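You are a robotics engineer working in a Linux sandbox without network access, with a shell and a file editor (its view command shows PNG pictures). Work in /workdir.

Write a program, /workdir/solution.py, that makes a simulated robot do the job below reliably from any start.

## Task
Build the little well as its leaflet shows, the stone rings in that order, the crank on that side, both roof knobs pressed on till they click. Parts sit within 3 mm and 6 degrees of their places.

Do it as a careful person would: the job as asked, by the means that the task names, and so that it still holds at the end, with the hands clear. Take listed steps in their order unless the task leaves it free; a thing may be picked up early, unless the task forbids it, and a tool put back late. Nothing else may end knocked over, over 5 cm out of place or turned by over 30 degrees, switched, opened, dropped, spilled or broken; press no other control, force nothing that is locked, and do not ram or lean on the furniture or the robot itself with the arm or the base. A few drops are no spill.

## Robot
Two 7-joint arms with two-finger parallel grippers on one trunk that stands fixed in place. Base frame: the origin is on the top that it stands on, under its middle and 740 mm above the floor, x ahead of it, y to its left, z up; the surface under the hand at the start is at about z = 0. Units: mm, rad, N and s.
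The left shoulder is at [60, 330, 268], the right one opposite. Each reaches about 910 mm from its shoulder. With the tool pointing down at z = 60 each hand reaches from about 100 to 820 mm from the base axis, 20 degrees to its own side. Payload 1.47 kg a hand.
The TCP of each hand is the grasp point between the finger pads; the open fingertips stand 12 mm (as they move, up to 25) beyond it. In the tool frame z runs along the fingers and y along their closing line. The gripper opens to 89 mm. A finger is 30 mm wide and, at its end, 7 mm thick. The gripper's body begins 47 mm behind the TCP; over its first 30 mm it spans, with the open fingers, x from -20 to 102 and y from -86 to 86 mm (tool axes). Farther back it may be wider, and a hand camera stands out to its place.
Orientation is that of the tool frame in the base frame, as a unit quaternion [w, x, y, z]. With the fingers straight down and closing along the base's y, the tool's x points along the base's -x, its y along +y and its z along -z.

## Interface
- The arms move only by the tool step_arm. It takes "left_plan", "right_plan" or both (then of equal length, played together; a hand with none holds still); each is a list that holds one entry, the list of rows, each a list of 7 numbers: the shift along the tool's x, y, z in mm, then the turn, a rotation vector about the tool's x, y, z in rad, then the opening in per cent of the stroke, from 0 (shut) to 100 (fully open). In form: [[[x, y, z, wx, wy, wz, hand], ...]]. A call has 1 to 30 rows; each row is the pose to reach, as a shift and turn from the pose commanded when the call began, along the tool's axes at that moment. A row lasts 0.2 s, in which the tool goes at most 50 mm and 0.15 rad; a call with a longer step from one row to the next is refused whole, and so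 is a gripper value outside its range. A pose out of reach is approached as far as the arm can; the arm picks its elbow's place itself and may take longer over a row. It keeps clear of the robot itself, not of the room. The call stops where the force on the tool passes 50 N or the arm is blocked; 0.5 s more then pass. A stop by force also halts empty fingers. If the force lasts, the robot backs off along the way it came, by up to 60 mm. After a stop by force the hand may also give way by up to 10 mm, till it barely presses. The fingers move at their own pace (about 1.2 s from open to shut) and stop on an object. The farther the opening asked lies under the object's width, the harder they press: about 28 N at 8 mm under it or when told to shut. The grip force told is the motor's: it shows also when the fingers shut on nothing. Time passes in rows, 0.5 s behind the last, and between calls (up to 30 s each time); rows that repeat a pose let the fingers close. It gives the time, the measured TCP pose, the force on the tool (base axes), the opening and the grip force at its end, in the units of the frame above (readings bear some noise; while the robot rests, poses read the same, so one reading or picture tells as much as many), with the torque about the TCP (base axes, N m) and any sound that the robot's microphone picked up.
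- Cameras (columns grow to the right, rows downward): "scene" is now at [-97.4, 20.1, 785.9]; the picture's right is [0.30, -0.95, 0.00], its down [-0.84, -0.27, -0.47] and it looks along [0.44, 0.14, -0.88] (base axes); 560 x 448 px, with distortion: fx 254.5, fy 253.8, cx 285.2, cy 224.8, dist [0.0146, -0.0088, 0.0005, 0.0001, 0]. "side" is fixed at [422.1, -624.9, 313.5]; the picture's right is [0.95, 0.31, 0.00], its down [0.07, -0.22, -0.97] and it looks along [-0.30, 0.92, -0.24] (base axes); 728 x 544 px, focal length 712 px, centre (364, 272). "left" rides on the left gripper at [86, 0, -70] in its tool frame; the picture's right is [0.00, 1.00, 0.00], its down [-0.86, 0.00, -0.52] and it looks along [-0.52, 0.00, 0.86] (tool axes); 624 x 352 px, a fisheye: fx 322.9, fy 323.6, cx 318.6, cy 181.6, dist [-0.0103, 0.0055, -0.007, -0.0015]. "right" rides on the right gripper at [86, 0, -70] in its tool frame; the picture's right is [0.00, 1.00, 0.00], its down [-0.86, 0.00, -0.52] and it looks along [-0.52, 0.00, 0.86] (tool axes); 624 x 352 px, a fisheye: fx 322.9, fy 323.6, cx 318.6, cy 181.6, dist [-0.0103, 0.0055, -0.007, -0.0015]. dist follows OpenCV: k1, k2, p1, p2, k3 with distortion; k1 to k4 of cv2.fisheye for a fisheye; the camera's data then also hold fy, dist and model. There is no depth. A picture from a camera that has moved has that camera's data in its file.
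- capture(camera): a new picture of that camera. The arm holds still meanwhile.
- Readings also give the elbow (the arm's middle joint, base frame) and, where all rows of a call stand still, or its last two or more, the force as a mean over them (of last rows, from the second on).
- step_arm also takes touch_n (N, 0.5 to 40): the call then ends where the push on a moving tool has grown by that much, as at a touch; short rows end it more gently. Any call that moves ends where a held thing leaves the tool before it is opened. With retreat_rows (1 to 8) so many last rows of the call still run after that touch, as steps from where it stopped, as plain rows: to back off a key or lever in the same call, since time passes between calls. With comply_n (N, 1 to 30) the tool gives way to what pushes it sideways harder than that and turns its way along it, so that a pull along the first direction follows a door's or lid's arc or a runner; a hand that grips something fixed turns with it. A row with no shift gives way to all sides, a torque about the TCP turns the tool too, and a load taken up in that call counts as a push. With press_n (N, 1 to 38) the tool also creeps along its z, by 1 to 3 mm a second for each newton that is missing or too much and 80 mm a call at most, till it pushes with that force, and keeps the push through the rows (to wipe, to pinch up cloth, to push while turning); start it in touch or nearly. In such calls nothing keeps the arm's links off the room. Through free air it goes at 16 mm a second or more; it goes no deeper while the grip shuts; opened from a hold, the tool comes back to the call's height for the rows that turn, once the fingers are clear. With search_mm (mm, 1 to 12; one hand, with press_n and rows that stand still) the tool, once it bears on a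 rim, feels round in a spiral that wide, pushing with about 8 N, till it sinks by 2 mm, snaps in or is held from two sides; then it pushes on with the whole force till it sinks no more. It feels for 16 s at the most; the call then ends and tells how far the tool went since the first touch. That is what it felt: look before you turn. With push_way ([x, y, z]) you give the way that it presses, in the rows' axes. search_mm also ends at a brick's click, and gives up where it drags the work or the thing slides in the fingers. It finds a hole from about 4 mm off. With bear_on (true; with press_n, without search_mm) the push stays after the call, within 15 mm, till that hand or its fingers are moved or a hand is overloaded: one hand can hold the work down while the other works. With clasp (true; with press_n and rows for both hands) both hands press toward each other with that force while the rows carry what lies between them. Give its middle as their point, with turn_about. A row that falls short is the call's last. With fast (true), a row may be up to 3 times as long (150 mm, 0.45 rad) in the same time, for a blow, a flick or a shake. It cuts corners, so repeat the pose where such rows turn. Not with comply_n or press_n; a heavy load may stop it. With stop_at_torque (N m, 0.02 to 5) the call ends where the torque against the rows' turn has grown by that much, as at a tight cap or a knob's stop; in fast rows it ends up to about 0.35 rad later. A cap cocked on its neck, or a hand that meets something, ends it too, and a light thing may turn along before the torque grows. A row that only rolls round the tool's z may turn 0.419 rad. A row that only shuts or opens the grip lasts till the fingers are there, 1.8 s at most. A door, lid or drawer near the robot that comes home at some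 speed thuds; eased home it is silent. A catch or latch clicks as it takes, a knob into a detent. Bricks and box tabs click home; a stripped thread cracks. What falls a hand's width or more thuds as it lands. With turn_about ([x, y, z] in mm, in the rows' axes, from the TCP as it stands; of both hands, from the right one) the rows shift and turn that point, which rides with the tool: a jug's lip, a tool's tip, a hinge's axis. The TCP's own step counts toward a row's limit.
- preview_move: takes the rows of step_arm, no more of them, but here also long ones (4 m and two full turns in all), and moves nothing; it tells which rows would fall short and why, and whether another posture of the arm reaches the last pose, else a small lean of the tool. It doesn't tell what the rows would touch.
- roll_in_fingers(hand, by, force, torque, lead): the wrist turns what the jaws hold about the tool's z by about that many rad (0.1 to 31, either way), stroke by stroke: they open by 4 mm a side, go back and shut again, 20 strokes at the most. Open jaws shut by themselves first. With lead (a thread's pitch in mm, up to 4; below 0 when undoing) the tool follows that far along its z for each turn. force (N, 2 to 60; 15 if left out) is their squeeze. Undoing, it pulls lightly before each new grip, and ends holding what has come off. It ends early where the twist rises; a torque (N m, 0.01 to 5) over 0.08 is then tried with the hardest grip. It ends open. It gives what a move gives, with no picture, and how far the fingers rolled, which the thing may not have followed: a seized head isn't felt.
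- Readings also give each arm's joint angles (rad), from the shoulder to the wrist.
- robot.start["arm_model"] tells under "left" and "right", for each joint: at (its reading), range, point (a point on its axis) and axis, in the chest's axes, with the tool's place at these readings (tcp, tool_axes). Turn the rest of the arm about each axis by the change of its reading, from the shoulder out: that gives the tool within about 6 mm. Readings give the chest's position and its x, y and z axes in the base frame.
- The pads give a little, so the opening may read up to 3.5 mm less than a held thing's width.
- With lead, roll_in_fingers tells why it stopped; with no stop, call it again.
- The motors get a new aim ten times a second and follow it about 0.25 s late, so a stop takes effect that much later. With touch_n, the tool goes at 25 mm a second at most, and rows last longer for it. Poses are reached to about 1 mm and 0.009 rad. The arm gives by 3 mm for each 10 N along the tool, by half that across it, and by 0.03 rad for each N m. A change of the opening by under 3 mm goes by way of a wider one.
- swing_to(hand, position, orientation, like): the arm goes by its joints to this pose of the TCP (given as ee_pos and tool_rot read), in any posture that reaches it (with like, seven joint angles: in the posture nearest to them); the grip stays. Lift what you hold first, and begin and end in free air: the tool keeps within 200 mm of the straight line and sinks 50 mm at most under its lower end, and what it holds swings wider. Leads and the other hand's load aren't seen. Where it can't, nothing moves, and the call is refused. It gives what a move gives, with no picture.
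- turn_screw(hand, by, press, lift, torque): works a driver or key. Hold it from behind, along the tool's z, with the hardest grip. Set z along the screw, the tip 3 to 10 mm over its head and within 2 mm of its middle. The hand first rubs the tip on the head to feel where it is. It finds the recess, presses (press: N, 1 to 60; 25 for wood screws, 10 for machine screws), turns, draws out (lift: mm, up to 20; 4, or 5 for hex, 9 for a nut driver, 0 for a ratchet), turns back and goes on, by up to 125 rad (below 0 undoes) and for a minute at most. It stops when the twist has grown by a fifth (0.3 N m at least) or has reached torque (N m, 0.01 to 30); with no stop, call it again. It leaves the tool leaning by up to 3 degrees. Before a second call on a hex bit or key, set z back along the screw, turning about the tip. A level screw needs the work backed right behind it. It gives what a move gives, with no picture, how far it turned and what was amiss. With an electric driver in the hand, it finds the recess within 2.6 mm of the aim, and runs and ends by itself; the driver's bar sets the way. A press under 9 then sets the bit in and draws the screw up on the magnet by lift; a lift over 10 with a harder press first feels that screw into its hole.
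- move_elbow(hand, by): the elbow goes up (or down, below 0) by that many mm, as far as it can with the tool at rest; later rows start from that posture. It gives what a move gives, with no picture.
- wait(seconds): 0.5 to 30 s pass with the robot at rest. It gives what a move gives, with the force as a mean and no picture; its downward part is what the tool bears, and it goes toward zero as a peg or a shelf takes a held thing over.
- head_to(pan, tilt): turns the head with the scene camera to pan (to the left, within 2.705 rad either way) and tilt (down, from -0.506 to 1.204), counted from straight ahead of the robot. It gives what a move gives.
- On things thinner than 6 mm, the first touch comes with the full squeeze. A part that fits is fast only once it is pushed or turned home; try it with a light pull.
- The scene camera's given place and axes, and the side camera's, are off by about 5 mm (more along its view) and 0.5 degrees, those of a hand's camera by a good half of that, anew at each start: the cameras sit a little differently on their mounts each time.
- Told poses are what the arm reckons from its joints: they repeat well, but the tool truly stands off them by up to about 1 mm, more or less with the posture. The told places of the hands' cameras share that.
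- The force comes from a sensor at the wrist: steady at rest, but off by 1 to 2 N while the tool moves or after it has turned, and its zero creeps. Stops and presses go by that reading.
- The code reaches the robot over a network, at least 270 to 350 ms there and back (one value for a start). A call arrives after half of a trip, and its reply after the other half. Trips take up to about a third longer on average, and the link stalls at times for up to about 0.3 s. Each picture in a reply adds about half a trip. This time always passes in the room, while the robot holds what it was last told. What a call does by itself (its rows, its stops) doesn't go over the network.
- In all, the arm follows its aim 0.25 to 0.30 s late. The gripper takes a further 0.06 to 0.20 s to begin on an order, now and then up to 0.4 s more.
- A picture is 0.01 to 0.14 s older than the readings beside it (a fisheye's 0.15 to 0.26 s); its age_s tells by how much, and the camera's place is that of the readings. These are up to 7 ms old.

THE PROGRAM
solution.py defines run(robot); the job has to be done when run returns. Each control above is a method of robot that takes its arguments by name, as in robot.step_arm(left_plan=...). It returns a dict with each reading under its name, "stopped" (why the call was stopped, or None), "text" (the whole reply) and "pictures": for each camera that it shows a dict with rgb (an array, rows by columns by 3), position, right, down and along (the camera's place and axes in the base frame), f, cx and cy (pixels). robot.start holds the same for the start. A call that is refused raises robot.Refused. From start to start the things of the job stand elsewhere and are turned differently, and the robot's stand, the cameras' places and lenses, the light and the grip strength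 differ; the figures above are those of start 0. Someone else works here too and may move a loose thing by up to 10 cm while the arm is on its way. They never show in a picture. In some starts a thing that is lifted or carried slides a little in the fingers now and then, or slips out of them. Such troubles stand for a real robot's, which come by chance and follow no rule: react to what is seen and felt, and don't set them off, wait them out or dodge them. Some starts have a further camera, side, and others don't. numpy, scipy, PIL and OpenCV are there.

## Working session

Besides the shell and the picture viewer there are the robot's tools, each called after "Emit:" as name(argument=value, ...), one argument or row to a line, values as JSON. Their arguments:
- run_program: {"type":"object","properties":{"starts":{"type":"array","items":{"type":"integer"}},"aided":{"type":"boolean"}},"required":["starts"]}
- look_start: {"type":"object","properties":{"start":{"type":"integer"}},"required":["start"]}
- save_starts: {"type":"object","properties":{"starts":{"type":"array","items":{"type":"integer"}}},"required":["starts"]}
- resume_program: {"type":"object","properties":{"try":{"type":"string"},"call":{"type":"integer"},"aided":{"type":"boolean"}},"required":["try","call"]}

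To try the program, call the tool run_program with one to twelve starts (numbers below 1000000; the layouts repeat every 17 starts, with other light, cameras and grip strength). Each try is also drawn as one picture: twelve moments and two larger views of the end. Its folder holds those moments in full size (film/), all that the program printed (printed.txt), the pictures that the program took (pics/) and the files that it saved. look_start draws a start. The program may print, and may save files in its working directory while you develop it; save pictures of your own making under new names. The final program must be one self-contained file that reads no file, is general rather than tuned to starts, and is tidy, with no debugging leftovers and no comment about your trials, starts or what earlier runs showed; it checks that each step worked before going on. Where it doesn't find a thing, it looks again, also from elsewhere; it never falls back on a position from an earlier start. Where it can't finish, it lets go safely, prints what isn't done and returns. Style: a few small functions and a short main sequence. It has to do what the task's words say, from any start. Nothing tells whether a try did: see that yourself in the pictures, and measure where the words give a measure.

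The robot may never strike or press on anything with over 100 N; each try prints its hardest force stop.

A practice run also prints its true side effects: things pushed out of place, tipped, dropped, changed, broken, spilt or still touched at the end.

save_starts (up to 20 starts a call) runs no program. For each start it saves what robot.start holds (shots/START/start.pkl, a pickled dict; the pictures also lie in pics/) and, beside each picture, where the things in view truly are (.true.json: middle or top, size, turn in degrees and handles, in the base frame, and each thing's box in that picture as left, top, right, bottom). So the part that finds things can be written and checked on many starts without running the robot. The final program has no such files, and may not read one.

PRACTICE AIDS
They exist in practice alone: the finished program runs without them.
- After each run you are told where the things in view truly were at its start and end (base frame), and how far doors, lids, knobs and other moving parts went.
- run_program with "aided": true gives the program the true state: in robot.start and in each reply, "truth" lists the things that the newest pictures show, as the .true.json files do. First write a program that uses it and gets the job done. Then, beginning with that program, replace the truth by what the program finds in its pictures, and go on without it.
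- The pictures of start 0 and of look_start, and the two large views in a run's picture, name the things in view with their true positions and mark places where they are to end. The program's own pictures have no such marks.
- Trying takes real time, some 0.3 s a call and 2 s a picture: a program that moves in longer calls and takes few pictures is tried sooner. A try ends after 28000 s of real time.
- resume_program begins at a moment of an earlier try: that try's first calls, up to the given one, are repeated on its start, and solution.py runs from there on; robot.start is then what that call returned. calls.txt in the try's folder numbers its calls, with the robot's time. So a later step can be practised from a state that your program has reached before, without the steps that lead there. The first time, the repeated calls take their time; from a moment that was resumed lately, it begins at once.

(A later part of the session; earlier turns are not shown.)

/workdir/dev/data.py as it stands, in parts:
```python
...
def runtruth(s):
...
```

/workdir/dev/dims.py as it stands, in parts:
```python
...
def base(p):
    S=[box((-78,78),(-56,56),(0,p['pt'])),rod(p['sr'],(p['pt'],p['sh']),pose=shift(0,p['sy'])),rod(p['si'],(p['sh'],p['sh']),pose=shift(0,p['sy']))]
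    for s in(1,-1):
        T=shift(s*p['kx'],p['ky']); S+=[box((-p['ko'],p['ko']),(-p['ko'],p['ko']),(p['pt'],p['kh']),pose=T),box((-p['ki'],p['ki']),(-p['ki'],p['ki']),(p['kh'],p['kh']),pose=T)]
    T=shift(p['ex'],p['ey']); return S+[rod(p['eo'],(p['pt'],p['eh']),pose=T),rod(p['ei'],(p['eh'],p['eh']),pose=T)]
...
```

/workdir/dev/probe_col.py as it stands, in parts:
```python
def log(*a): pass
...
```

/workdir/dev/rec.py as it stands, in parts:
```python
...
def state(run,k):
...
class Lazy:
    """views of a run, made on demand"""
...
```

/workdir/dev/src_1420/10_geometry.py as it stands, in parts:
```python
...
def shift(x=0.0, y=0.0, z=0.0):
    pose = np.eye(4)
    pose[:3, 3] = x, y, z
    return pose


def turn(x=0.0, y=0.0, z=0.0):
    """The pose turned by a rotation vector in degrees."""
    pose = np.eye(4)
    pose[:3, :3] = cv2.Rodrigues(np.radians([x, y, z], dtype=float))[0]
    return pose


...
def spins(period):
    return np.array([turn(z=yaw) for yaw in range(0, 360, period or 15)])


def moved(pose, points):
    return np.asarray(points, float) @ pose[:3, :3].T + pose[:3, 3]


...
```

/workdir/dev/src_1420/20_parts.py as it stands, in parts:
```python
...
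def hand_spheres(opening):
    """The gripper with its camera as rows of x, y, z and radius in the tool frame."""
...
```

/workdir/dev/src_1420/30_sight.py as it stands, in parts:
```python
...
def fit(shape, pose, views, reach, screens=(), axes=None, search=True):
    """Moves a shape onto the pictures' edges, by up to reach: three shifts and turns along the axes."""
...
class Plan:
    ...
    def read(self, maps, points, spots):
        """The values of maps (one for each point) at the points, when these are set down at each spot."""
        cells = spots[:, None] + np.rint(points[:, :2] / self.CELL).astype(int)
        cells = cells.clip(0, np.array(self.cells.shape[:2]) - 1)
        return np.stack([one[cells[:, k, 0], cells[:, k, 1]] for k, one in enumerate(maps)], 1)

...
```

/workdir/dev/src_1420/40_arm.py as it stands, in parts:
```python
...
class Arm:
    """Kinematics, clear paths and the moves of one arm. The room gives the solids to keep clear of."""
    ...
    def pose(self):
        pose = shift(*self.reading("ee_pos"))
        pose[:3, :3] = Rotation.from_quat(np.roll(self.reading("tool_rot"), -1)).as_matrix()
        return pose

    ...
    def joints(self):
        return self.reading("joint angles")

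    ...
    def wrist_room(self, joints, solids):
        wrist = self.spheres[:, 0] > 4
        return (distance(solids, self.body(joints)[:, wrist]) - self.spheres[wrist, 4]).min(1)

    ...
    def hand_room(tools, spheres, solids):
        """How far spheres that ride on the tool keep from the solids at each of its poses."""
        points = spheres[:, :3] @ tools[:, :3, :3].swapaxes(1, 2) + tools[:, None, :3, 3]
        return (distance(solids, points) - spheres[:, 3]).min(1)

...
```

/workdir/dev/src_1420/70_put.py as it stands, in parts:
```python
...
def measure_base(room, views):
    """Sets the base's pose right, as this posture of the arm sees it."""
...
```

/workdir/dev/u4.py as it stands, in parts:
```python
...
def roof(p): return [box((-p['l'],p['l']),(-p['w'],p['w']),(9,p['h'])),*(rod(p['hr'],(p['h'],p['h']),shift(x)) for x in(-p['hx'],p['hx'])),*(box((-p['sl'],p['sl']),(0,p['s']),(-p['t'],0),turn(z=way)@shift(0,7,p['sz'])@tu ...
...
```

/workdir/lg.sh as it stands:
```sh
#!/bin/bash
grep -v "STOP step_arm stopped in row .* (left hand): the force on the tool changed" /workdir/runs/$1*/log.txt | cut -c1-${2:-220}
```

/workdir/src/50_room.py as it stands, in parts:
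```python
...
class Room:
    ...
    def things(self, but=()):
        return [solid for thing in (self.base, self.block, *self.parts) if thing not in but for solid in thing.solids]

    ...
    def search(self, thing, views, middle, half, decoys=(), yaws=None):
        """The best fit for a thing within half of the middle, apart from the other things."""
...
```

```bash
cd /workdir; cat runs/037*/log.txt | cut -c1-420
```

```text
[[ 0.85  0.   -0.53  0.  ]
 [ 0.   -1.   -0.    0.  ]
 [-0.53 -0.   -0.85  0.  ]
 [ 0.    0.    0.    1.  ]]
w 14.5 y 320 r 100 left hand would fall short: row 1, 2, 3, 4, 5, 6, 7, 8, 9, 10, 11, 12, 13, 14, 15, 16, 17, 18, 19, 20 (row 1: the arm would meet the robot's body; short by 14.0 mm and 0.0 rad; no clear posture reaches the last pose from here; it does with the tool turned by [0.157, -0.192, -0.105] rad about the base axes)
w 14.5 y 320 r 104 left hand would fall short: row 1, 2, 3, 4, 5, 6, 7, 8, 9, 10, 11, 12, 13, 14, 15, 16, 17, 18, 19, 20 (row 1: the arm would meet the robot's body; short by 9.0 mm and 0.0 rad; another posture of the arm reaches the last pose)
w 14.5 y 320 r 108 left hand would fall short: row 1, 2, 3, 4, 5, 6, 7, 8, 9, 10, 11, 12, 13, 14, 15, 16, 17, 18, 19, 20 (row 1: the arm would meet the robot's body; short by 5.0 mm and 0.0 rad; another posture of the arm reaches the last pose)
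w 14.5 y 320 r 112 every row is in reach
w 14.5 y 320 r 116 every row is in reach
w 14.5 y 347 r 100 left hand would fall short: row 1, 2, 3, 4, 5, 6, 7, 8, 9, 10, 11, 12, 13, 14, 15, 16, 17, 18, 19, 20 (row 1: the arm would meet the robot's body; short by 17.0 mm and 0.0 rad; no clear posture reaches the last pose from here)
w 14.5 y 347 r 104 left hand would fall short: row 1, 2, 3, 4, 5, 6, 7, 8, 9, 10, 11, 12, 13, 14, 15, 16, 17, 18, 19, 20 (row 1: the arm would meet the robot's body; short by 13.0 mm and 0.0 rad; another posture of the arm reaches the last pose)
w 14.5 y 347 r 108 left hand would fall short: row 1, 2, 3, 4, 5, 6, 7, 8, 9, 10, 11, 12, 13, 14, 15, 16, 17, 18, 19, 20 (row 1: the arm would meet the robot's body; short by 8.0 mm and 0.0 rad; another posture of the arm reaches the last pose)
w 14.5 y 347 r 112 every row is in reach
w 14.5 y 347 r 116 every row is in reach
w 29 y 320 r 100 left hand would fall short: row 1, 2, 3, 4, 5, 6, 7, 8, 9, 10, 11, 12, 13, 14, 15, 16, 17, 18, 19, 20 (row 1: the arm would meet the robot's body; short by 13.0 mm and 0.0 rad; no clear posture reaches the last pose from here; it does with the tool turned by [0.157, -0.192, -0.105] rad about the base axes)
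w 29 y 320 r 104 left hand would fall short: row 1, 2, 3, 4, 5, 6, 7, 8, 9, 10, 11, 12, 13, 14, 15, 16, 17, 18, 19, 20 (row 1: the arm would meet the robot's body; short by 9.0 mm and 0.0 rad; another posture of the arm reaches the last pose)
w 29 y 320 r 108 left hand would fall short: row 1, 2, 3, 4, 5, 6, 7, 8, 9, 10, 11, 12, 13, 14, 15, 16, 17, 18, 19, 20 (row 1: the arm would meet the robot's body; short by 5.0 mm and 0.0 rad; another posture of the arm reaches the last pose)
w 29 y 320 r 112 every row is in reach
w 29 y 320 r 116 every row is in reach
w 29 y 347 r 100 left hand would fall short: row 1, 2, 3, 4, 5, 6, 7, 8, 9, 10, 11, 12, 13, 14, 15, 16, 17, 18, 19, 20 (row 1: the arm would meet the robot's body; short by 17.0 mm and 0.0 rad; no clear posture reaches the last pose from here)
w 29 y 347 r 104 left hand would fall short: row 1, 2, 3, 4, 5, 6, 7, 8, 9, 10, 11, 12, 13, 14, 15, 16, 17, 18, 19, 20 (row 1: the arm would meet the robot's body; short by 12.0 mm and 0.0 rad; another posture of the arm reaches the last pose)
w 29 y 347 r 108 left hand would fall short: row 1, 2, 3, 4, 5, 6, 7, 8, 9, 10, 11, 12, 13, 14, 15, 16, 17, 18, 19, 20 (row 1: the arm would meet the robot's body; short by 8.0 mm and 0.0 rad; another posture of the arm reaches the last pose)
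w 29 y 347 r 112 every row is in reach
w 29 y 347 r 116 every row is in reach
w 68 y 320 r 100 left hand would fall short: row 1, 2, 3, 4, 5, 6, 7, 8, 9, 10, 11, 12, 13, 14, 15, 16, 17, 18, 19, 20 (row 1: the arm would meet the robot's body; short by 4.0 mm and 0.0 rad; another posture of the arm reaches the last pose)
w 68 y 320 r 104 every row is in reach
w 68 y 320 r 108 every row is in reach
w 68 y 320 r 112 every row is in reach
w 68 y 320 r 116 every row is in reach
w 68 y 347 r 100 left hand would fall short: row 1, 2, 3, 4, 5, 6, 7, 8, 9, 10, 11, 12, 13, 14, 15, 16, 17, 18, 19, 20 (row 1: the arm would meet the robot's body; short by 8.0 mm and 0.0 rad; another posture of the arm reaches the last pose)
w 68 y 347 r 104 left hand would fall short: row 1, 2, 3, 4, 5, 6, 7, 8, 9, 10, 11, 12, 13, 14, 15, 16, 17, 18, 19, 20 (row 1: the arm would meet the robot's body; short by 4.0 mm and 0.0 rad; another posture of the arm reaches the last pose)
w 68 y 347 r 108 every row is in reach
w 68 y 347 r 112 every row is in reach
w 68 y 347 r 116 every row is in reach
move [181.54 318.38 102.1 ] [181.4 318.5 101.6] [ 0.04 -0.53  0.    2.92  0.03  1.32  0.04] clock: 20.6 | left_ee_pos: [181.4, 318.5, 101.6] | left_tool_rot: [-0.001, 0.961, 0.001, -0.276] | left_ft_force: [0.0, 0.0, 0.1] | left_ft_torque: [-0.02, 0.02, -0.01] | left_gripper_width: 29.2 | left_gripper_force: 0.1 | left_joint angles: [0.045, -0.532, 0.002, 2.918, 0.026, 1.316, 0.035] | left_elbow: [-42.9, 335.0, 547.0
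TROUBLE a move fell short
move [165.8 319.9  32.1] [171.4 319.5  54.7] [ 0.05 -0.39  0.    3.    0.03  1.1   0.03] clock: 23.7 | left_ee_pos: [171.4, 319.5, 54.7] | left_tool_rot: [-0.001, 0.961, 0.001, -0.276] | left_ft_force: [0.3, -0.1, 0.5] | left_ft_torque: [-0.01, 0.02, -0.02] | left_gripper_width: 29.2 | left_gripper_force: 0.0 | left_joint angles: [0.047, -0.394, 0.002, 2.997, 0.03, 1.098, 0.03] | left_elbow: [-4.0, 332.8, 559.0] | le
move [180.64 318.47  98.1 ] [180.3 318.2  99. ] [ 0.04 -0.53  0.    2.92  0.03  1.3   0.04] clock: 25.1 | left_ee_pos: [180.3, 318.2, 99.0] | left_tool_rot: [-0.001, 0.961, 0.0, -0.275] | left_ft_force: [-0.3, -0.1, 0.3] | left_ft_torque: [-0.01, -0.04, -0.01] | left_gripper_width: 29.2 | left_gripper_force: 0.1 | left_joint angles: [0.045, -0.531, 0.003, 2.925, 0.028, 1.304, 0.035] | left_elbow: [-43.0, 335.0, 546.7
move [200. 320. 110.] [199.6 319.8 109.9] [ 0.04 -0.47 -0.    2.85  0.02  1.32  0.03] clock: 26.4 | left_ee_pos: [199.6, 319.8, 109.9] | left_tool_rot: [-0.001, 0.961, 0.0, -0.276] | left_ft_force: [0.0, 0.2, 0.0] | left_ft_torque: [-0.07, 0.03, 0.02] | left_gripper_width: 29.2 | left_gripper_force: 0.1 | left_joint angles: [0.04, -0.471, -0.002, 2.848, 0.021, 1.325, 0.03] | left_elbow: [-26.1, 334.0, 552.9] | right_
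move [181.54 318.38 102.1 ] [181.5 318.5 101.7] [ 0.04 -0.53  0.    2.92  0.03  1.32  0.04] clock: 28.9 | left_ee_pos: [181.5, 318.5, 101.7] | left_tool_rot: [-0.001, 0.961, 0.001, -0.276] | left_ft_force: [0.1, -0.1, 0.0] | left_ft_torque: [0.0, 0.04, -0.01] | left_gripper_width: 13.9 | left_gripper_force: 0.2 | left_joint angles: [0.045, -0.532, 0.003, 2.916, 0.028, 1.316, 0.035] | left_elbow: [-43.0, 335.0, 547.0]
TROUBLE a move fell short
move [165.8 319.9  32.1] [171.1 318.8  59.5] [ 0.05 -0.41  0.    3.    0.03  1.12  0.03] clock: 31.8 | left_ee_pos: [171.1, 318.8, 59.5] | left_tool_rot: [0.0, 0.961, 0.001, -0.276] | left_ft_force: [0.2, 0.0, 0.1] | left_ft_torque: [-0.03, 0.03, 0.0] | left_gripper_width: 13.9 | left_gripper_force: 0.0 | left_joint angles: [0.047, -0.415, 0.003, 2.995, 0.031, 1.122, 0.03] | left_elbow: [-10.0, 333.1, 557.1] | left h
move [180.64 318.47  98.1 ] [180.3 318.8  98. ] [ 0.04 -0.53  0.    2.93  0.03  1.3   0.03] clock: 33.3 | left_ee_pos: [180.3, 318.8, 98.0] | left_tool_rot: [-0.001, 0.961, 0.001, -0.276] | left_ft_force: [0.0, 0.7, -0.2] | left_ft_torque: [-0.11, 0.04, 0.05] | left_gripper_width: 13.9 | left_gripper_force: 0.0 | left_joint angles: [0.044, -0.525, 0.003, 2.927, 0.026, 1.299, 0.033] | left_elbow: [-42.0, 333.9, 547.9]
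move [200. 320. 110.] [199.5 320.6 109.8] [ 0.04 -0.47 -0.    2.85  0.02  1.32  0.03] clock: 34.6 | left_ee_pos: [199.5, 320.6, 109.8] | left_tool_rot: [0.0, 0.961, 0.001, -0.276] | left_ft_force: [-0.2, 0.3, 0.3] | left_ft_torque: [-0.06, -0.03, 0.02] | left_gripper_width: 13.9 | left_gripper_force: 0.1 | left_joint angles: [0.038, -0.473, -0.002, 2.85, 0.019, 1.325, 0.028] | left_elbow: [-27.1, 332.8, 553.1] | righ
```

```bash
cd /workdir/dev && export OMP_NUM_THREADS=1 OPENBLAS_NUM_THREADS=1 && cat > a2.py <<'E'
from rec import *
L=Lazy('036_start169')
for k,r in enumerate(L.rd):
    if 560<r['clock']<700:
        T=r.get('truth') or []; T=T['things'] if isinstance(T,dict) else T
        print(k,r['clock'],np.array(r['left_ee_pos']),[(t['name'][-4:],t['centre']) for t in T if t['name'] in('well roof','tie beam','well post')])
arm,room,steps=state('036_start169',11)
for k in range(len(L)):
    if 627<L.rd[k]['clock']<665:
        v=L[k]; roof=[p for p in room.base.riders if p.name=='roof'][0]
        w=L.rd[k]['left_gripper_width']; a=v.arm
        print(k,w,'hand to roof %.1f'%Arm.hand_room(v.tool[None],hand_spheres(w),roof.solids)[0],'wrist',a.wrist_room(a.joints[None],roof.solids), [(p.name,round(Arm.hand_room(v.tool[None],hand_spheres(w),p.solids)[0])) for p in room.base.riders[5:]], v.tool[:3,2])
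E
python3 a2.py 2>&1 | tail -40; sed -n 325,350p ../runs/036_start169/calls.txt
```

```text
74 563.3 [346.6 150.  204. ] [('post', [250.0, 202.0, 92.0]), ('post', [250.0, 98.0, 92.0]), ('beam', [257.0, 150.0, 131.0]), ('roof', [256.0, 150.0, 146.0])]
75 567.1 [191.2 149.6 204.9] [('post', [250.0, 202.0, 92.0]), ('post', [250.0, 98.0, 92.0]), ('beam', [257.0, 150.0, 131.0]), ('roof', [256.0, 150.0, 146.0])]
76 584.5 [318.  -14.5  96. ] [('post', [250.0, 202.0, 92.0]), ('post', [250.0, 98.0, 92.0]), ('beam', [257.0, 150.0, 131.0]), ('roof', [256.0, 150.0, 146.0])]
77 590.0 [317.5 -13.5  29.7] [('post', [250.0, 202.0, 92.0]), ('post', [250.0, 98.0, 92.0]), ('beam', [257.0, 150.0, 131.0]), ('roof', [256.0, 150.0, 146.0])]
78 592.2 [317.7 -13.5  30. ] [('post', [250.0, 202.0, 92.0]), ('post', [250.0, 98.0, 92.0]), ('beam', [257.0, 150.0, 131.0]), ('roof', [256.0, 150.0, 146.0])]
79 601.5 [252.6 111.7 218. ] [('post', [250.0, 202.0, 92.0]), ('post', [250.0, 98.0, 92.0]), ('beam', [257.0, 150.0, 131.0]), ('roof', [256.0, 150.0, 146.0])]
80 605.5 [253.4 292.  218.7] [('post', [250.0, 202.0, 92.0]), ('post', [250.0, 98.0, 92.0]), ('beam', [257.0, 150.0, 131.0]), ('roof', [256.0, 150.0, 146.0])]
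81 621.0 [253.  111.3 218.1] [('post', [250.0, 202.0, 92.0]), ('post', [250.0, 98.0, 92.0]), ('beam', [257.0, 150.0, 131.0]), ('roof', [256.0, 150.0, 146.0])]
82 625.0 [253.5 292.  218.2] [('post', [250.0, 202.0, 92.0]), ('post', [250.0, 98.0, 92.0]), ('beam', [257.0, 150.0, 131.0]), ('roof', [256.0, 150.0, 146.0])]
83 637.8 [324.3 178.  158.1] [('post', [250.0, 202.0, 92.0]), ('post', [250.0, 98.0, 92.0]), ('beam', [257.0, 150.0, 131.0]), ('roof', [256.0, 150.0, 146.0])]
84 645.7 [324.1 178.2  32.4] [('post', [250.0, 202.0, 92.0]), ('post', [250.0, 98.0, 92.0]), ('beam', [257.0, 150.0, 131.0]), ('roof', [256.0, 150.0, 146.0])]
85 649.2 [322.2 178.4  32.2] [('post', [250.0, 202.0, 92.0]), ('post', [250.0, 98.0, 92.0]), ('beam', [257.0, 150.0, 131.0]), ('roof', [256.0, 150.0, 146.0])]
86 657.6 [255.9   6.4 218.8] [('post', [246.0, 202.0, 92.0]), ('post', [247.0, 98.0, 92.0]), ('beam', [252.0, 150.0, 131.0]), ('roof', [250.0, 150.0, 146.0])]
87 661.6 [255.6 187.3 219.6] [('post', [246.0, 202.0, 92.0]), ('post', [247.0, 98.0, 92.0]), ('beam', [252.0, 150.0, 131.0]), ('roof', [250.0, 150.0, 146.0])]
88 677.3 [255.    8.1 226.1] [('post', [247.0, 202.0, 92.0]), ('post', [246.0, 98.0, 92.0]), ('beam', [252.0, 150.0, 131.0]), ('roof', [250.0, 150.0, 146.0])]
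89 681.3 [256.5 187.9 226.2] [('post', [247.0, 202.0, 92.0]), ('post', [246.0, 98.0, 92.0]), ('beam', [252.0, 150.0, 131.0]), ('roof', [250.0, 150.0, 146.0])]
90 690.6 [295.1  97.7 205.3] [('post', [247.0, 202.0, 92.0]), ('post', [246.0, 98.0, 92.0]), ('beam', [252.0, 150.0, 131.0]), ('roof', [250.0, 150.0, 146.0])]
83 28.8 hand to roof 14.4 wrist [134.86] [('red ring', 86), ('cream ring', 107), ('grey ring', 117), ('grey ring', 97), ('knob', 42), ('pail', 138)] [-0.53 -0.   -0.85]
84 28.8 hand to roof 19.7 wrist [62.78] [('red ring', 39), ('cream ring', 31), ('grey ring', 30), ('grey ring', 35), ('knob', 61), ('pail', 86)] [-0.53 -0.   -0.85]
85 14.4 hand to roof 17.8 wrist [60.04] [('red ring', 39), ('cream ring', 30), ('grey ring', 29), ('grey ring', 35), ('knob', 59), ('pail', 84)] [-0.53 -0.   -0.85]
86 14.4 hand to roof 64.4 wrist [159.04] [('red ring', 163), ('cream ring', 184), ('grey ring', 194), ('grey ring', 174), ('knob', 154), ('pail', 228)] [-0.53  0.   -0.85]
87 14.4 hand to roof 26.6 wrist [144.62] [('red ring', 129), ('cream ring', 153), ('grey ring', 165), ('grey ring', 141), ('knob', 9), ('pail', 153)] [-0.53  0.   -0.85]
325 621.4 s capture
326 623.3 s step_arm
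327 625.0 s step_arm
328 625.4 s capture
329 627.3 s step_arm
330 635.1 s swing_to
331 636.7 s swing_to
332 637.8 s step_arm
333 638.2 s capture
334 639.6 s step_arm
335 645.7 s step_arm
336 646.1 s capture
337 647.5 s step_arm
338 649.2 s step_arm
339 649.5 s capture
340 652.5 s step_arm
341 654.7 s swing_to
342 655.9 s swing_to
343 657.6 s step_arm
344 658.0 s capture
345 659.9 s step_arm
346 661.6 s step_arm
347 661.9 s capture
348 663.9 s step_arm
349 665.8 s step_arm
350 667.3 s step_arm
```

```bash
cd /workdir && python3 - <<'E'
import glob,re
for d in sorted(glob.glob('runs/0[23][5-7]_start*')):
    try: L=open(d+'/log.txt').read().split('\n')
    except: continue
    name='';tilt=None
    for l in L:
        m=re.match(r'hold (\w+( ring)?) cost',l)
        if m: name=m.group(1)
        m=re.search(r'truth-mine.*tilt (\d+)',l)
        if m: tilt=m.group(1)
        m=re.match(r'hold firm (\S+) \[.*?\] slid (\S+) \[(.*?)\]',l)
        if m:
            p=float(m.group(3).split()[2]); f,s=float(m.group(1)),float(m.group(2))
            if abs(p)>25 and s>1.15*f and s>.24: print(d[5:],name,f,s,'%.2f'%(s/max(f,.01)),p,'true tilt',tilt,'SLID' in l)
E
for r in 165:4 168:5 168:6 160:4; do echo "--- $r"; ./lg.sh 036_start${r%:*} 160 | sed -n "/STEP ${r#*:} /,/STEP $((${r#*:}+1)) /p" | grep -B7 -A1 "TROUBLE" | grep -v "^base\|^examined" | head -24; done
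```

```text
026_start97 post 0.29 0.41 1.41 -28.13 true tilt 0 True
026_start97 knob 0.41 0.52 1.27 -56.77 true tilt 0 False
027_start140 knob 0.41 0.53 1.29 -54.23 true tilt 3 True
027_start148 knob 0.36 0.48 1.33 -57.48 true tilt 0 True
027_start148 knob 0.37 0.48 1.30 -57.85 true tilt 1 False
027_start148 knob 0.42 0.49 1.17 -38.1 true tilt 0 False
036_start153 knob 0.31 0.53 1.71 -46.84 true tilt 0 True
036_start165 grey ring 0.19 0.57 3.00 27.9 true tilt 28 True
036_start169 knob 0.31 0.49 1.58 -35.61 true tilt 152 True
--- 165:4
insert [-1.8  0. ] short 2.49 of 6 foot [-0.06  0.79]
    truth-mine in tool [ 2.73  1.57 -2.6 ] yaw 181.07 tilt 4
    truth-mine in tool [ 3.46  1.48 -2.67] yaw 181.07 tilt 4
hold firm 0.59 [ 0.09  0.2  -0.14] slid 0.63 [ 3.19 -2.52  3.21] 
insert [0.9 0.9] short 1.21 of 6 foot [-0.34 -0.59]
check 0.29 1.20 [ 1.47 -0.76 -0.23  0.97 -1.07  4.52]
TROUBLE the pail doesn't sit right 463.90 [255.  247.3  98. ]
find pail [False, False] 0 0.00 None
--
    truth toy pail [253. 242.  33.] 93.00 17
offer pail 30.91 pail 0.02
check 0.40 3.51 [ 4.36 -0.72  1.01  0.93  0.58  0.91]
hold pail cost 30.64 ready True lean 16.00 [-0.54 -0.54 38.16]
look pail 0.31 [0.54 0.5  0.8 ] other 0.29 [250.33 243.69  13.82   1.18   3.09 -92.13]
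between 0.00 of 0.44 0.00 [-0. -0.  0.] hold [ -22.94  -23.01 -137.72]
TROUBLE the pail isn't between the fingers 548.40 [251.3 237.5  53.5]
hunch pail 0 0.30 [253.31 245.07  16.17  12.3    8.49 -84.74]
--- 168:5
insert [0. 0.] short 16.91 of 18 foot [0.8  0.11]
    truth-mine in tool [-9.27 -0.   -0.26] yaw 180.21 tilt 0
    truth-mine in tool [-9.67 -0.07 -0.46] yaw 180.21 tilt 0
hold firm 0.40 [0.32 0.53 1.05] slid 0.44 [-0.57 -1.05  0.75] 
insert [0. 0.] short -0.42 of 18 foot [-0.11 -0.5 ]
check 0.33 1.74 [   0.64    0.38   -4.25    0.39   -0.02 -177.93]
TROUBLE the post doesn't sit right 528.50 [305.  147.  208.8]
find post [False] 0 0.00 None
--- 168:6
--- 160:4
    truth-mine in tool [ 2.7  -0.31 -3.54] yaw 0.08 tilt 1
    truth-mine in tool [ 2.26 -0.31 -3.53] yaw 0.08 tilt 1
hold firm 0.44 [-0.81 -0.34  0.01] slid 0.43 [-0.23 -0.64  0.14] 
insert [-0.9  0.9] short 3.36 of 6 foot [-0.15  1.84]
    truth-mine in tool [ 3.8  -0.08 -3.15] yaw -0.35 tilt 1
    truth-mine in tool [ 3.47  0.18 -2.55] yaw -0.36 tilt 1
hold firm 0.44 [ 0.77  0.36 -0.06] slid 0.44 [ 0.76  0.03 -0.15] 
TROUBLE the pail didn't go in 482.60 [204.2 192.8  73.4]
    truth-mine in tool [ 3.41 -0.14 -3.8 ] yaw -0.49 tilt 1
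```

```bash
cd /workdir && ./lg.sh 036_start160 130 | sed -n "/STEP 4 /,/TROUBLE/p" | awk '!(/truth-mine/ && p ~ /truth-mine/) {print} {p=$0}' | head -34; echo; ./lg.sh 036_start165 130 | sed -n "/STEP 4 /,/STEP 5/p" | awk '!(/truth-mine/ && p ~ /truth-mine/) {print} {p=$0}' | grep -v "^examined\|^above\|^hunch\|^base" | head -64; for d in runs/0[23][67]_start*; do [ -f $d/log.txt ] && echo -n "$(sed -n '/STEP 4 /,/STEP 5/p' $d/log.txt | grep -c ^insert) "; done
```

```text
== STEP 4 pail clock 371.30 cpu 112.32 call 159
offer pail 16.87 pail 0.11
hold pail cost 16.64 ready True lean 16.00 [-0.54 -0.54 38.16]
look pail 0.39 [2.16 0.62 3.14] other 0.37 [434.92 -51.95   0.     0.     0.    22.8 ]
between 0.45 of 0.43 1.00 [-0.15  0.1   1.47] hold [ 10.63 -13.56  75.65]
shut 18.80 spin -0.00
    truth-mine in tool [-2.04 -0.32  0.42] yaw 0.98 tilt 0
hold firm 0.36 [-1.57  0.14  0.4 ] slid 0.48 [-4.29  2.71  0.17] SLID
base 0.70 0.36 [ 0.83 -0.37 -0.26 -0.32]
insert [0. 0.] short 3.89 of 6 foot [-0.44  0.2 ]
    truth-mine in tool [ 2.1  -0.39 -2.23] yaw 0.16 tilt 0
hold firm 0.48 [ 0.09  0.06 -0.3 ] slid 0.49 [-0.84  0.77 -1.44] 
insert [0. 0.] short 3.82 of 6 foot [-0.19  0.01]
    truth-mine in tool [ 1.87 -0.48 -2.23] yaw 0.12 tilt 1
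hold firm 0.46 [-0.25 -0.1  -0.25] slid 0.46 [-1.07  0.57 -1.69] 
insert [0.9 0. ] short 4.47 of 6 foot [ 0.87 -0.04]
    truth-mine in tool [ 2.29 -0.34 -2.71] yaw 0.49 tilt 1
hold firm 0.44 [ 0.22 -0.07 -0.01] slid 0.45 [-0.72  0.85 -0.78] 
insert [-0.9  0. ] short 3.58 of 6 foot [ 0.18 -0.24]
    truth-mine in tool [ 2.18 -0.39 -2.55] yaw 0.05 tilt 1
hold firm 0.46 [-0.3  -0.04 -0.04] slid 0.47 [-1.02  0.65 -0.55] 
insert [0.  0.9] short 4.45 of 6 foot [-0.25 -0.19]
    truth-mine in tool [ 2.26  0.69 -2.7 ] yaw 0.45 tilt 0
hold firm 0.47 [ 0.22 -0.3  -0.06] slid 0.47 [-0.22  0.32 -0.86] 
insert [ 0.  -0.9] short 4.37 of 6 foot [0.54 0.11]
    truth-mine in tool [ 2.04  0.26 -2.73] yaw -0.02 tilt 1
hold firm 0.44 [-0.11  0.06  0.  ] slid 0.44 [-0.52  0.43  0.03] 
insert [1.8 0. ] short 4.49 of 6 foot [-0.14  0.28]
    truth-mine in tool [ 2.28  0.53 -2.67] yaw 0.35 tilt 1
hold firm 0.46 [ 0.04 -0.11  0.03] slid 0.46 [-0.08  0.09 -0.1 ] 
insert [-1.8  0. ] short 2.67 of 6 foot [-0.1   0.26]
    truth-mine in tool [ 3.04  0.56 -2.69] yaw -0.68 tilt 0
hold firm 0.44 [ 0.19  0.47 -0.37] slid 0.45 [ 0.08 -0.2  -2.02] 
insert [0.9 0.9] short 3.70 of 6 foot [ 0.15 -0.79]

== STEP 4 pail clock 366.40 cpu 102.68 call 169
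offer pail 11.41 pail 0.30
hold pail cost 11.37 ready True lean 8.00 [-0.94  0.   36.83]
look pail 0.37 [ 1.4   0.11 -3.36] other 0.35 [333.94 -80.07   0.     0.     0.   155.23]
between 0.41 of 0.40 1.00 [ 0.54 -0.25 -2.64] hold [  11.03    2.13 -157.75]
shut 18.90 spin 2.00
    truth-mine in tool [-0.15  0.02 -4.4 ] yaw 179.91 tilt 1
hold firm 0.42 [-2.61 -1.51 -0.53] slid 0.60 [-2.57 -2.11 -2.17] SLID
insert [0. 0.] short 2.50 of 6 foot [ 0.37 -0.44]
    truth-mine in tool [ 3.08  1.23 -2.53] yaw 179.61 tilt 3
hold firm 0.58 [-0.15  0.14 -0.06] slid 0.63 [ 2.58 -2.2   3.02] 
insert [0. 0.] short 2.88 of 6 foot [-0.36  0.2 ]
    truth-mine in tool [ 2.54  0.88 -2.25] yaw 179.87 tilt 4
hold firm 0.58 [-0.09  0.18 -0.11] slid 0.64 [ 2.99 -2.49  3.15] 
insert [0.9 0. ] short 3.07 of 6 foot [-0.35  0.27]
    truth-mine in tool [ 2.48  1.9  -2.07] yaw 180.07 tilt 4
hold firm 0.58 [-0.28  0.29 -0.07] slid 0.64 [ 2.99 -2.69  3.24] 
insert [-0.9  0. ] short 2.74 of 6 foot [0.15 0.42]
    truth-mine in tool [ 3.13  1.42 -2.27] yaw 180.75 tilt 4
hold firm 0.59 [ 0.12 -0.24  0.03] slid 0.63 [ 3.15 -2.43  3.43] 
insert [0.  0.9] short 2.96 of 6 foot [ 0.56 -0.32]
    truth-mine in tool [ 2.91  1.13 -2.08] yaw 180.83 tilt 4
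hold firm 0.58 [-0.03  0.3  -0.05] slid 0.64 [ 3.3  -2.76  3.4 ] 
insert [ 0.  -0.9] short 2.98 of 6 foot [-0.29  0.11]
    truth-mine in tool [ 3.69  0.76 -2.93] yaw 180.92 tilt 4
hold firm 0.58 [ 0.38 -0.34  0.05] slid 0.63 [ 3.3  -2.34  3.42] 
insert [1.8 0. ] short 3.13 of 6 foot [ 0.59 -0.62]
    truth-mine in tool [ 2.42  0.99 -2.  ] yaw 181.00 tilt 4
hold firm 0.58 [-0.31 -0.09  0.05] slid 0.62 [ 2.71 -2.47  3.44] 
insert [-1.8  0. ] short 2.49 of 6 foot [-0.06  0.79]
    truth-mine in tool [ 2.73  1.57 -2.6 ] yaw 181.07 tilt 4
hold firm 0.59 [ 0.09  0.2  -0.14] slid 0.63 [ 3.19 -2.52  3.21] 
insert [0.9 0.9] short 1.21 of 6 foot [-0.34 -0.59]
check 0.29 1.20 [ 1.47 -0.76 -0.23  0.97 -1.07  4.52]
TROUBLE the pail doesn't sit right 463.90 [255.  247.3  98. ]
find pail [False, False] 0 0.00 None
find pail [True, False] 1 0.43 [252.76 245.24  16.08  11.23   8.06 -88.4 ]
    truth toy pail [253. 242.  33.] 93.00 17
offer pail 30.91 pail 0.02
check 0.40 3.51 [ 4.36 -0.72  1.01  0.93  0.58  0.91]
hold pail cost 30.64 ready True lean 16.00 [-0.54 -0.54 38.16]
look pail 0.31 [0.54 0.5  0.8 ] other 0.29 [250.33 243.69  13.82   1.18   3.09 -92.13]
between 0.00 of 0.44 0.00 [-0. -0.  0.] hold [ -22.94  -23.01 -137.72]
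TROUBLE the pail isn't between the fingers 548.40 [251.3 237.5  53.5]
find pail [True, False] 0 0.43 [252.64 245.81  16.15  11.97   9.44 -88.42]
    truth toy pail [253. 242.  33.] 93.00 17
offer pail 42.51 pail 0.02
check 0.43 3.57 [ 4.36 -0.48  2.63  1.58  3.97  2.82]
hold pail cost 40.43 ready True lean 16.00 [-0.54 -0.54 38.16]
look pail 0.46 [-0.17 -0.16  0.37] other 0.47 [252.73 246.2   16.57  13.     9.19 -87.61]
between 0.48 of 0.56 0.88 [-0.17 -0.17  1.51] hold [-19.54  19.03  41.17]
shut 18.90 spin -2.00
    truth-mine in tool [ 0.69  0.2  -0.17] yaw 178.90 tilt 7
hold firm 0.30 [ 1.53 -0.87 -0.63] slid 0.40 [ 2.89 -1.03 -8.11] SLID
insert [0. 0.] short 2.19 of 6 foot [-0.15 -0.25]
    truth-mine in tool [-1.58  0.87  0.93] yaw 178.59 tilt 1
hold firm 0.42 [ 0.11 -0.15 -0.26] slid 0.42 [-0.31  0.47 -0.19] 
insert [0. 0.] short 1.82 of 6 foot [ 0.5 -0.1]
check 0.51 1.74 [ 0.67  1.05 -0.1   0.48 -0.1  -1.09]
== STEP 5 post clock 667.10 cpu 218.37 call 303
1 0 1 4 1 2 1 1 1 1 1 0 1 1 1 1 1 2 0 1 1 1 0 1 1 1 1 0 1 13 4 11 1 1 1 1 0 
```

```bash
cd /workdir/dev && export OMP_NUM_THREADS=1 OPENBLAS_NUM_THREADS=1 && cat > a3.py <<'E'
from rec import *
print(moved(inv(shift(z=31) @ turn(x=-134.7)),(0,29,53)))
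def T(r):
    t=r.get('truth') or []; return t['things'] if isinstance(t,dict) else t
ends=[(-52,0,37),(52,0,37)]
for run in ['036_start%d'%s for s in (169,153,154,155,158,160,164,166,167)]+['027_start%d'%s for s in (136,137,138,140,141,143,148,149,150,152)]:
    arm,room,steps=state(run,11); L=Lazy(run)
    ks=[86,87] if run.endswith('169') else [len(L)-2,len(L)-1]
    for ks in [ks]+([[88,89],[81,82]] if run.endswith('169') else []):
        views=[L[k] for k in ks]; roof=[p for p in room.base.riders if p.name=='roof'][0]
        S.log=lambda *a:None; measure_base(room,views)
        home=min(room.base.pose@shift(0,20,127)@spins(180),key=lambda p:norm(p-roof.pose))
        tr=[t for t in T(L.rd[ks[0]]) if t['name']=='well roof']; tb=np.array(runtruth(int(run[9:])%17)['base'][0])
        true=moved(inv(tb),tr[0]['centre'])[:2]-(0,20) if tr else None
        out=[]
        for reach,axes in (((3,3,.5,0,1,1.5),None),((6,1.5,.5,3.5,1,3),room.base.pose@shift(0,20,23)),((7,8,.5,0,1,3),None)):
            f=fit(roof.kind.shape,home,views,reach,room.things([roof]),axes)
            o=(moved(inv(room.base.pose)@f.pose,ends)-moved(inv(room.base.pose)@home,ends))[:,:2]
            out.append('%.2f %s'%(f.score,o.ravel().round(1)))
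        print(run[4:],true,' | '.join(out),flush=True)
E
timeout 550 python3 a3.py 2>&1 | tail -40
```

```text
[  0.   -36.04   5.14]
start169 [ 0. -6.] 0.50 [ 0.5 -5.4  0.5 -6. ] | 0.57 [ 0.4 -5.4  0.4 -6.9] | 0.53 [ 0.5 -5.5  0.5 -6.3]
start169 [ 0. -6.] 0.16 [ 0.9 -2.6  0.9 -1.3] | 0.57 [ 0.6 -6.3  0.6 -7.3] | 0.52 [ 0.7 -6.4  0.7 -6.5]
start169 [0. 0.] 0.53 [-0.3  1.2 -0.3  0.8] | 0.54 [-0.4  1.3 -0.4  0.8] | 0.53 [-0.3  1.2 -0.3  0.8]
start153 [0. 1.] 0.43 [-0.4 -0.6 -0.4 -1.4] | 0.43 [-0.3 -0.7 -0.3 -1.3] | 0.43 [-0.4 -0.6 -0.4 -1.4]
start154 [-1.  0.] 0.53 [-0.9  0.1 -0.9  0.4] | 0.53 [-0.9  0.2 -0.9  0.4] | 0.53 [-0.9  0.1 -0.9  0.4]
start155 [1. 0.] 0.51 [ 0.5 -0.5  0.5 -0.1] | 0.51 [ 0.2 -0.9  0.2  0.2] | 0.51 [ 0.5 -0.5  0.5 -0.1]
start158 [0. 1.] 0.42 [-0.1  0.7 -0.1  1.6] | 0.42 [-0.2  0.7 -0.1  1.6] | 0.42 [-0.1  0.7 -0.1  1.6]
start160 [ 1. -1.] 0.37 [ 1.2 -0.5  1.2 -0.1] | 0.37 [ 1.1 -0.7  1.1 -0.1] | 0.36 [ 1.2 -0.4  1.2 -0. ]
start164 [1. 0.] 0.40 [0.6 1.6 0.6 0.9] | 0.41 [0.8 1.5 0.8 1.1] | 0.40 [0.6 1.6 0.6 0.9]
start166 [1. 0.] 0.53 [0.7 1.  0.7 1.1] | 0.53 [0.8 1.1 0.8 1.2] | 0.53 [0.7 1.  0.7 1.1]
start167 [0. 1.] 0.52 [0.3 1.5 0.3 1.4] | 0.52 [0.3 1.5 0.3 1.3] | 0.52 [0.3 1.5 0.3 1.4]
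start136 [0. 1.] 0.51 [0.2 1.8 0.2 1.7] | 0.51 [0.2 1.9 0.2 1.8] | 0.51 [0.2 1.8 0.2 1.7]
start137 [-1. -1.] 0.53 [-2.  -0.2 -2.  -0.9] | 0.53 [-1.9 -0.2 -1.9 -0.9] | 0.53 [-2.  -0.2 -2.  -0.9]
start138 [1. 1.] 0.45 [0.9 0.2 0.9 1.5] | 0.42 [0.7 0.3 0.7 1.8] | 0.41 [0.8 0.7 0.8 1.7]
start140 [0. 1.] 0.43 [-0.2  0.7 -0.2  1.9] | 0.43 [-0.1  0.8 -0.1  2. ] | 0.43 [-0.2  0.8 -0.2  1.9]
start141 [0. 0.] 0.43 [-0.1 -0.1 -0.1  0.5] | 0.42 [-0.1 -0.1 -0.1  0.5] | 0.43 [-0.1 -0.1 -0.1  0.5]
start143 [1. 1.] 0.43 [1.  1.3 1.  2.1] | 0.43 [0.9 1.2 0.9 2.2] | 0.43 [1.  1.3 1.  2.1]
start148 [0. 1.] 0.44 [-0.2  1.  -0.2  1.6] | 0.44 [-0.2  1.  -0.2  1.7] | 0.44 [-0.2  1.  -0.2  1.6]
start149 [1. 0.] 0.55 [0.2 0.6 0.2 0.1] | 0.55 [0.3 0.7 0.3 0.1] | 0.55 [0.2 0.7 0.2 0.1]
start150 [0. 0.] 0.49 [-0.2  0.1 -0.2  0.8] | 0.49 [-0.4  0.2 -0.3  0.7] | 0.49 [-0.2  0.1 -0.2  0.8]
start152 [0. 0.] 0.41 [0.6 1.6 0.6 0.6] | 0.41 [0.4 1.7 0.5 0.3] | 0.41 [0.6 1.5 0.6 0.6]
```

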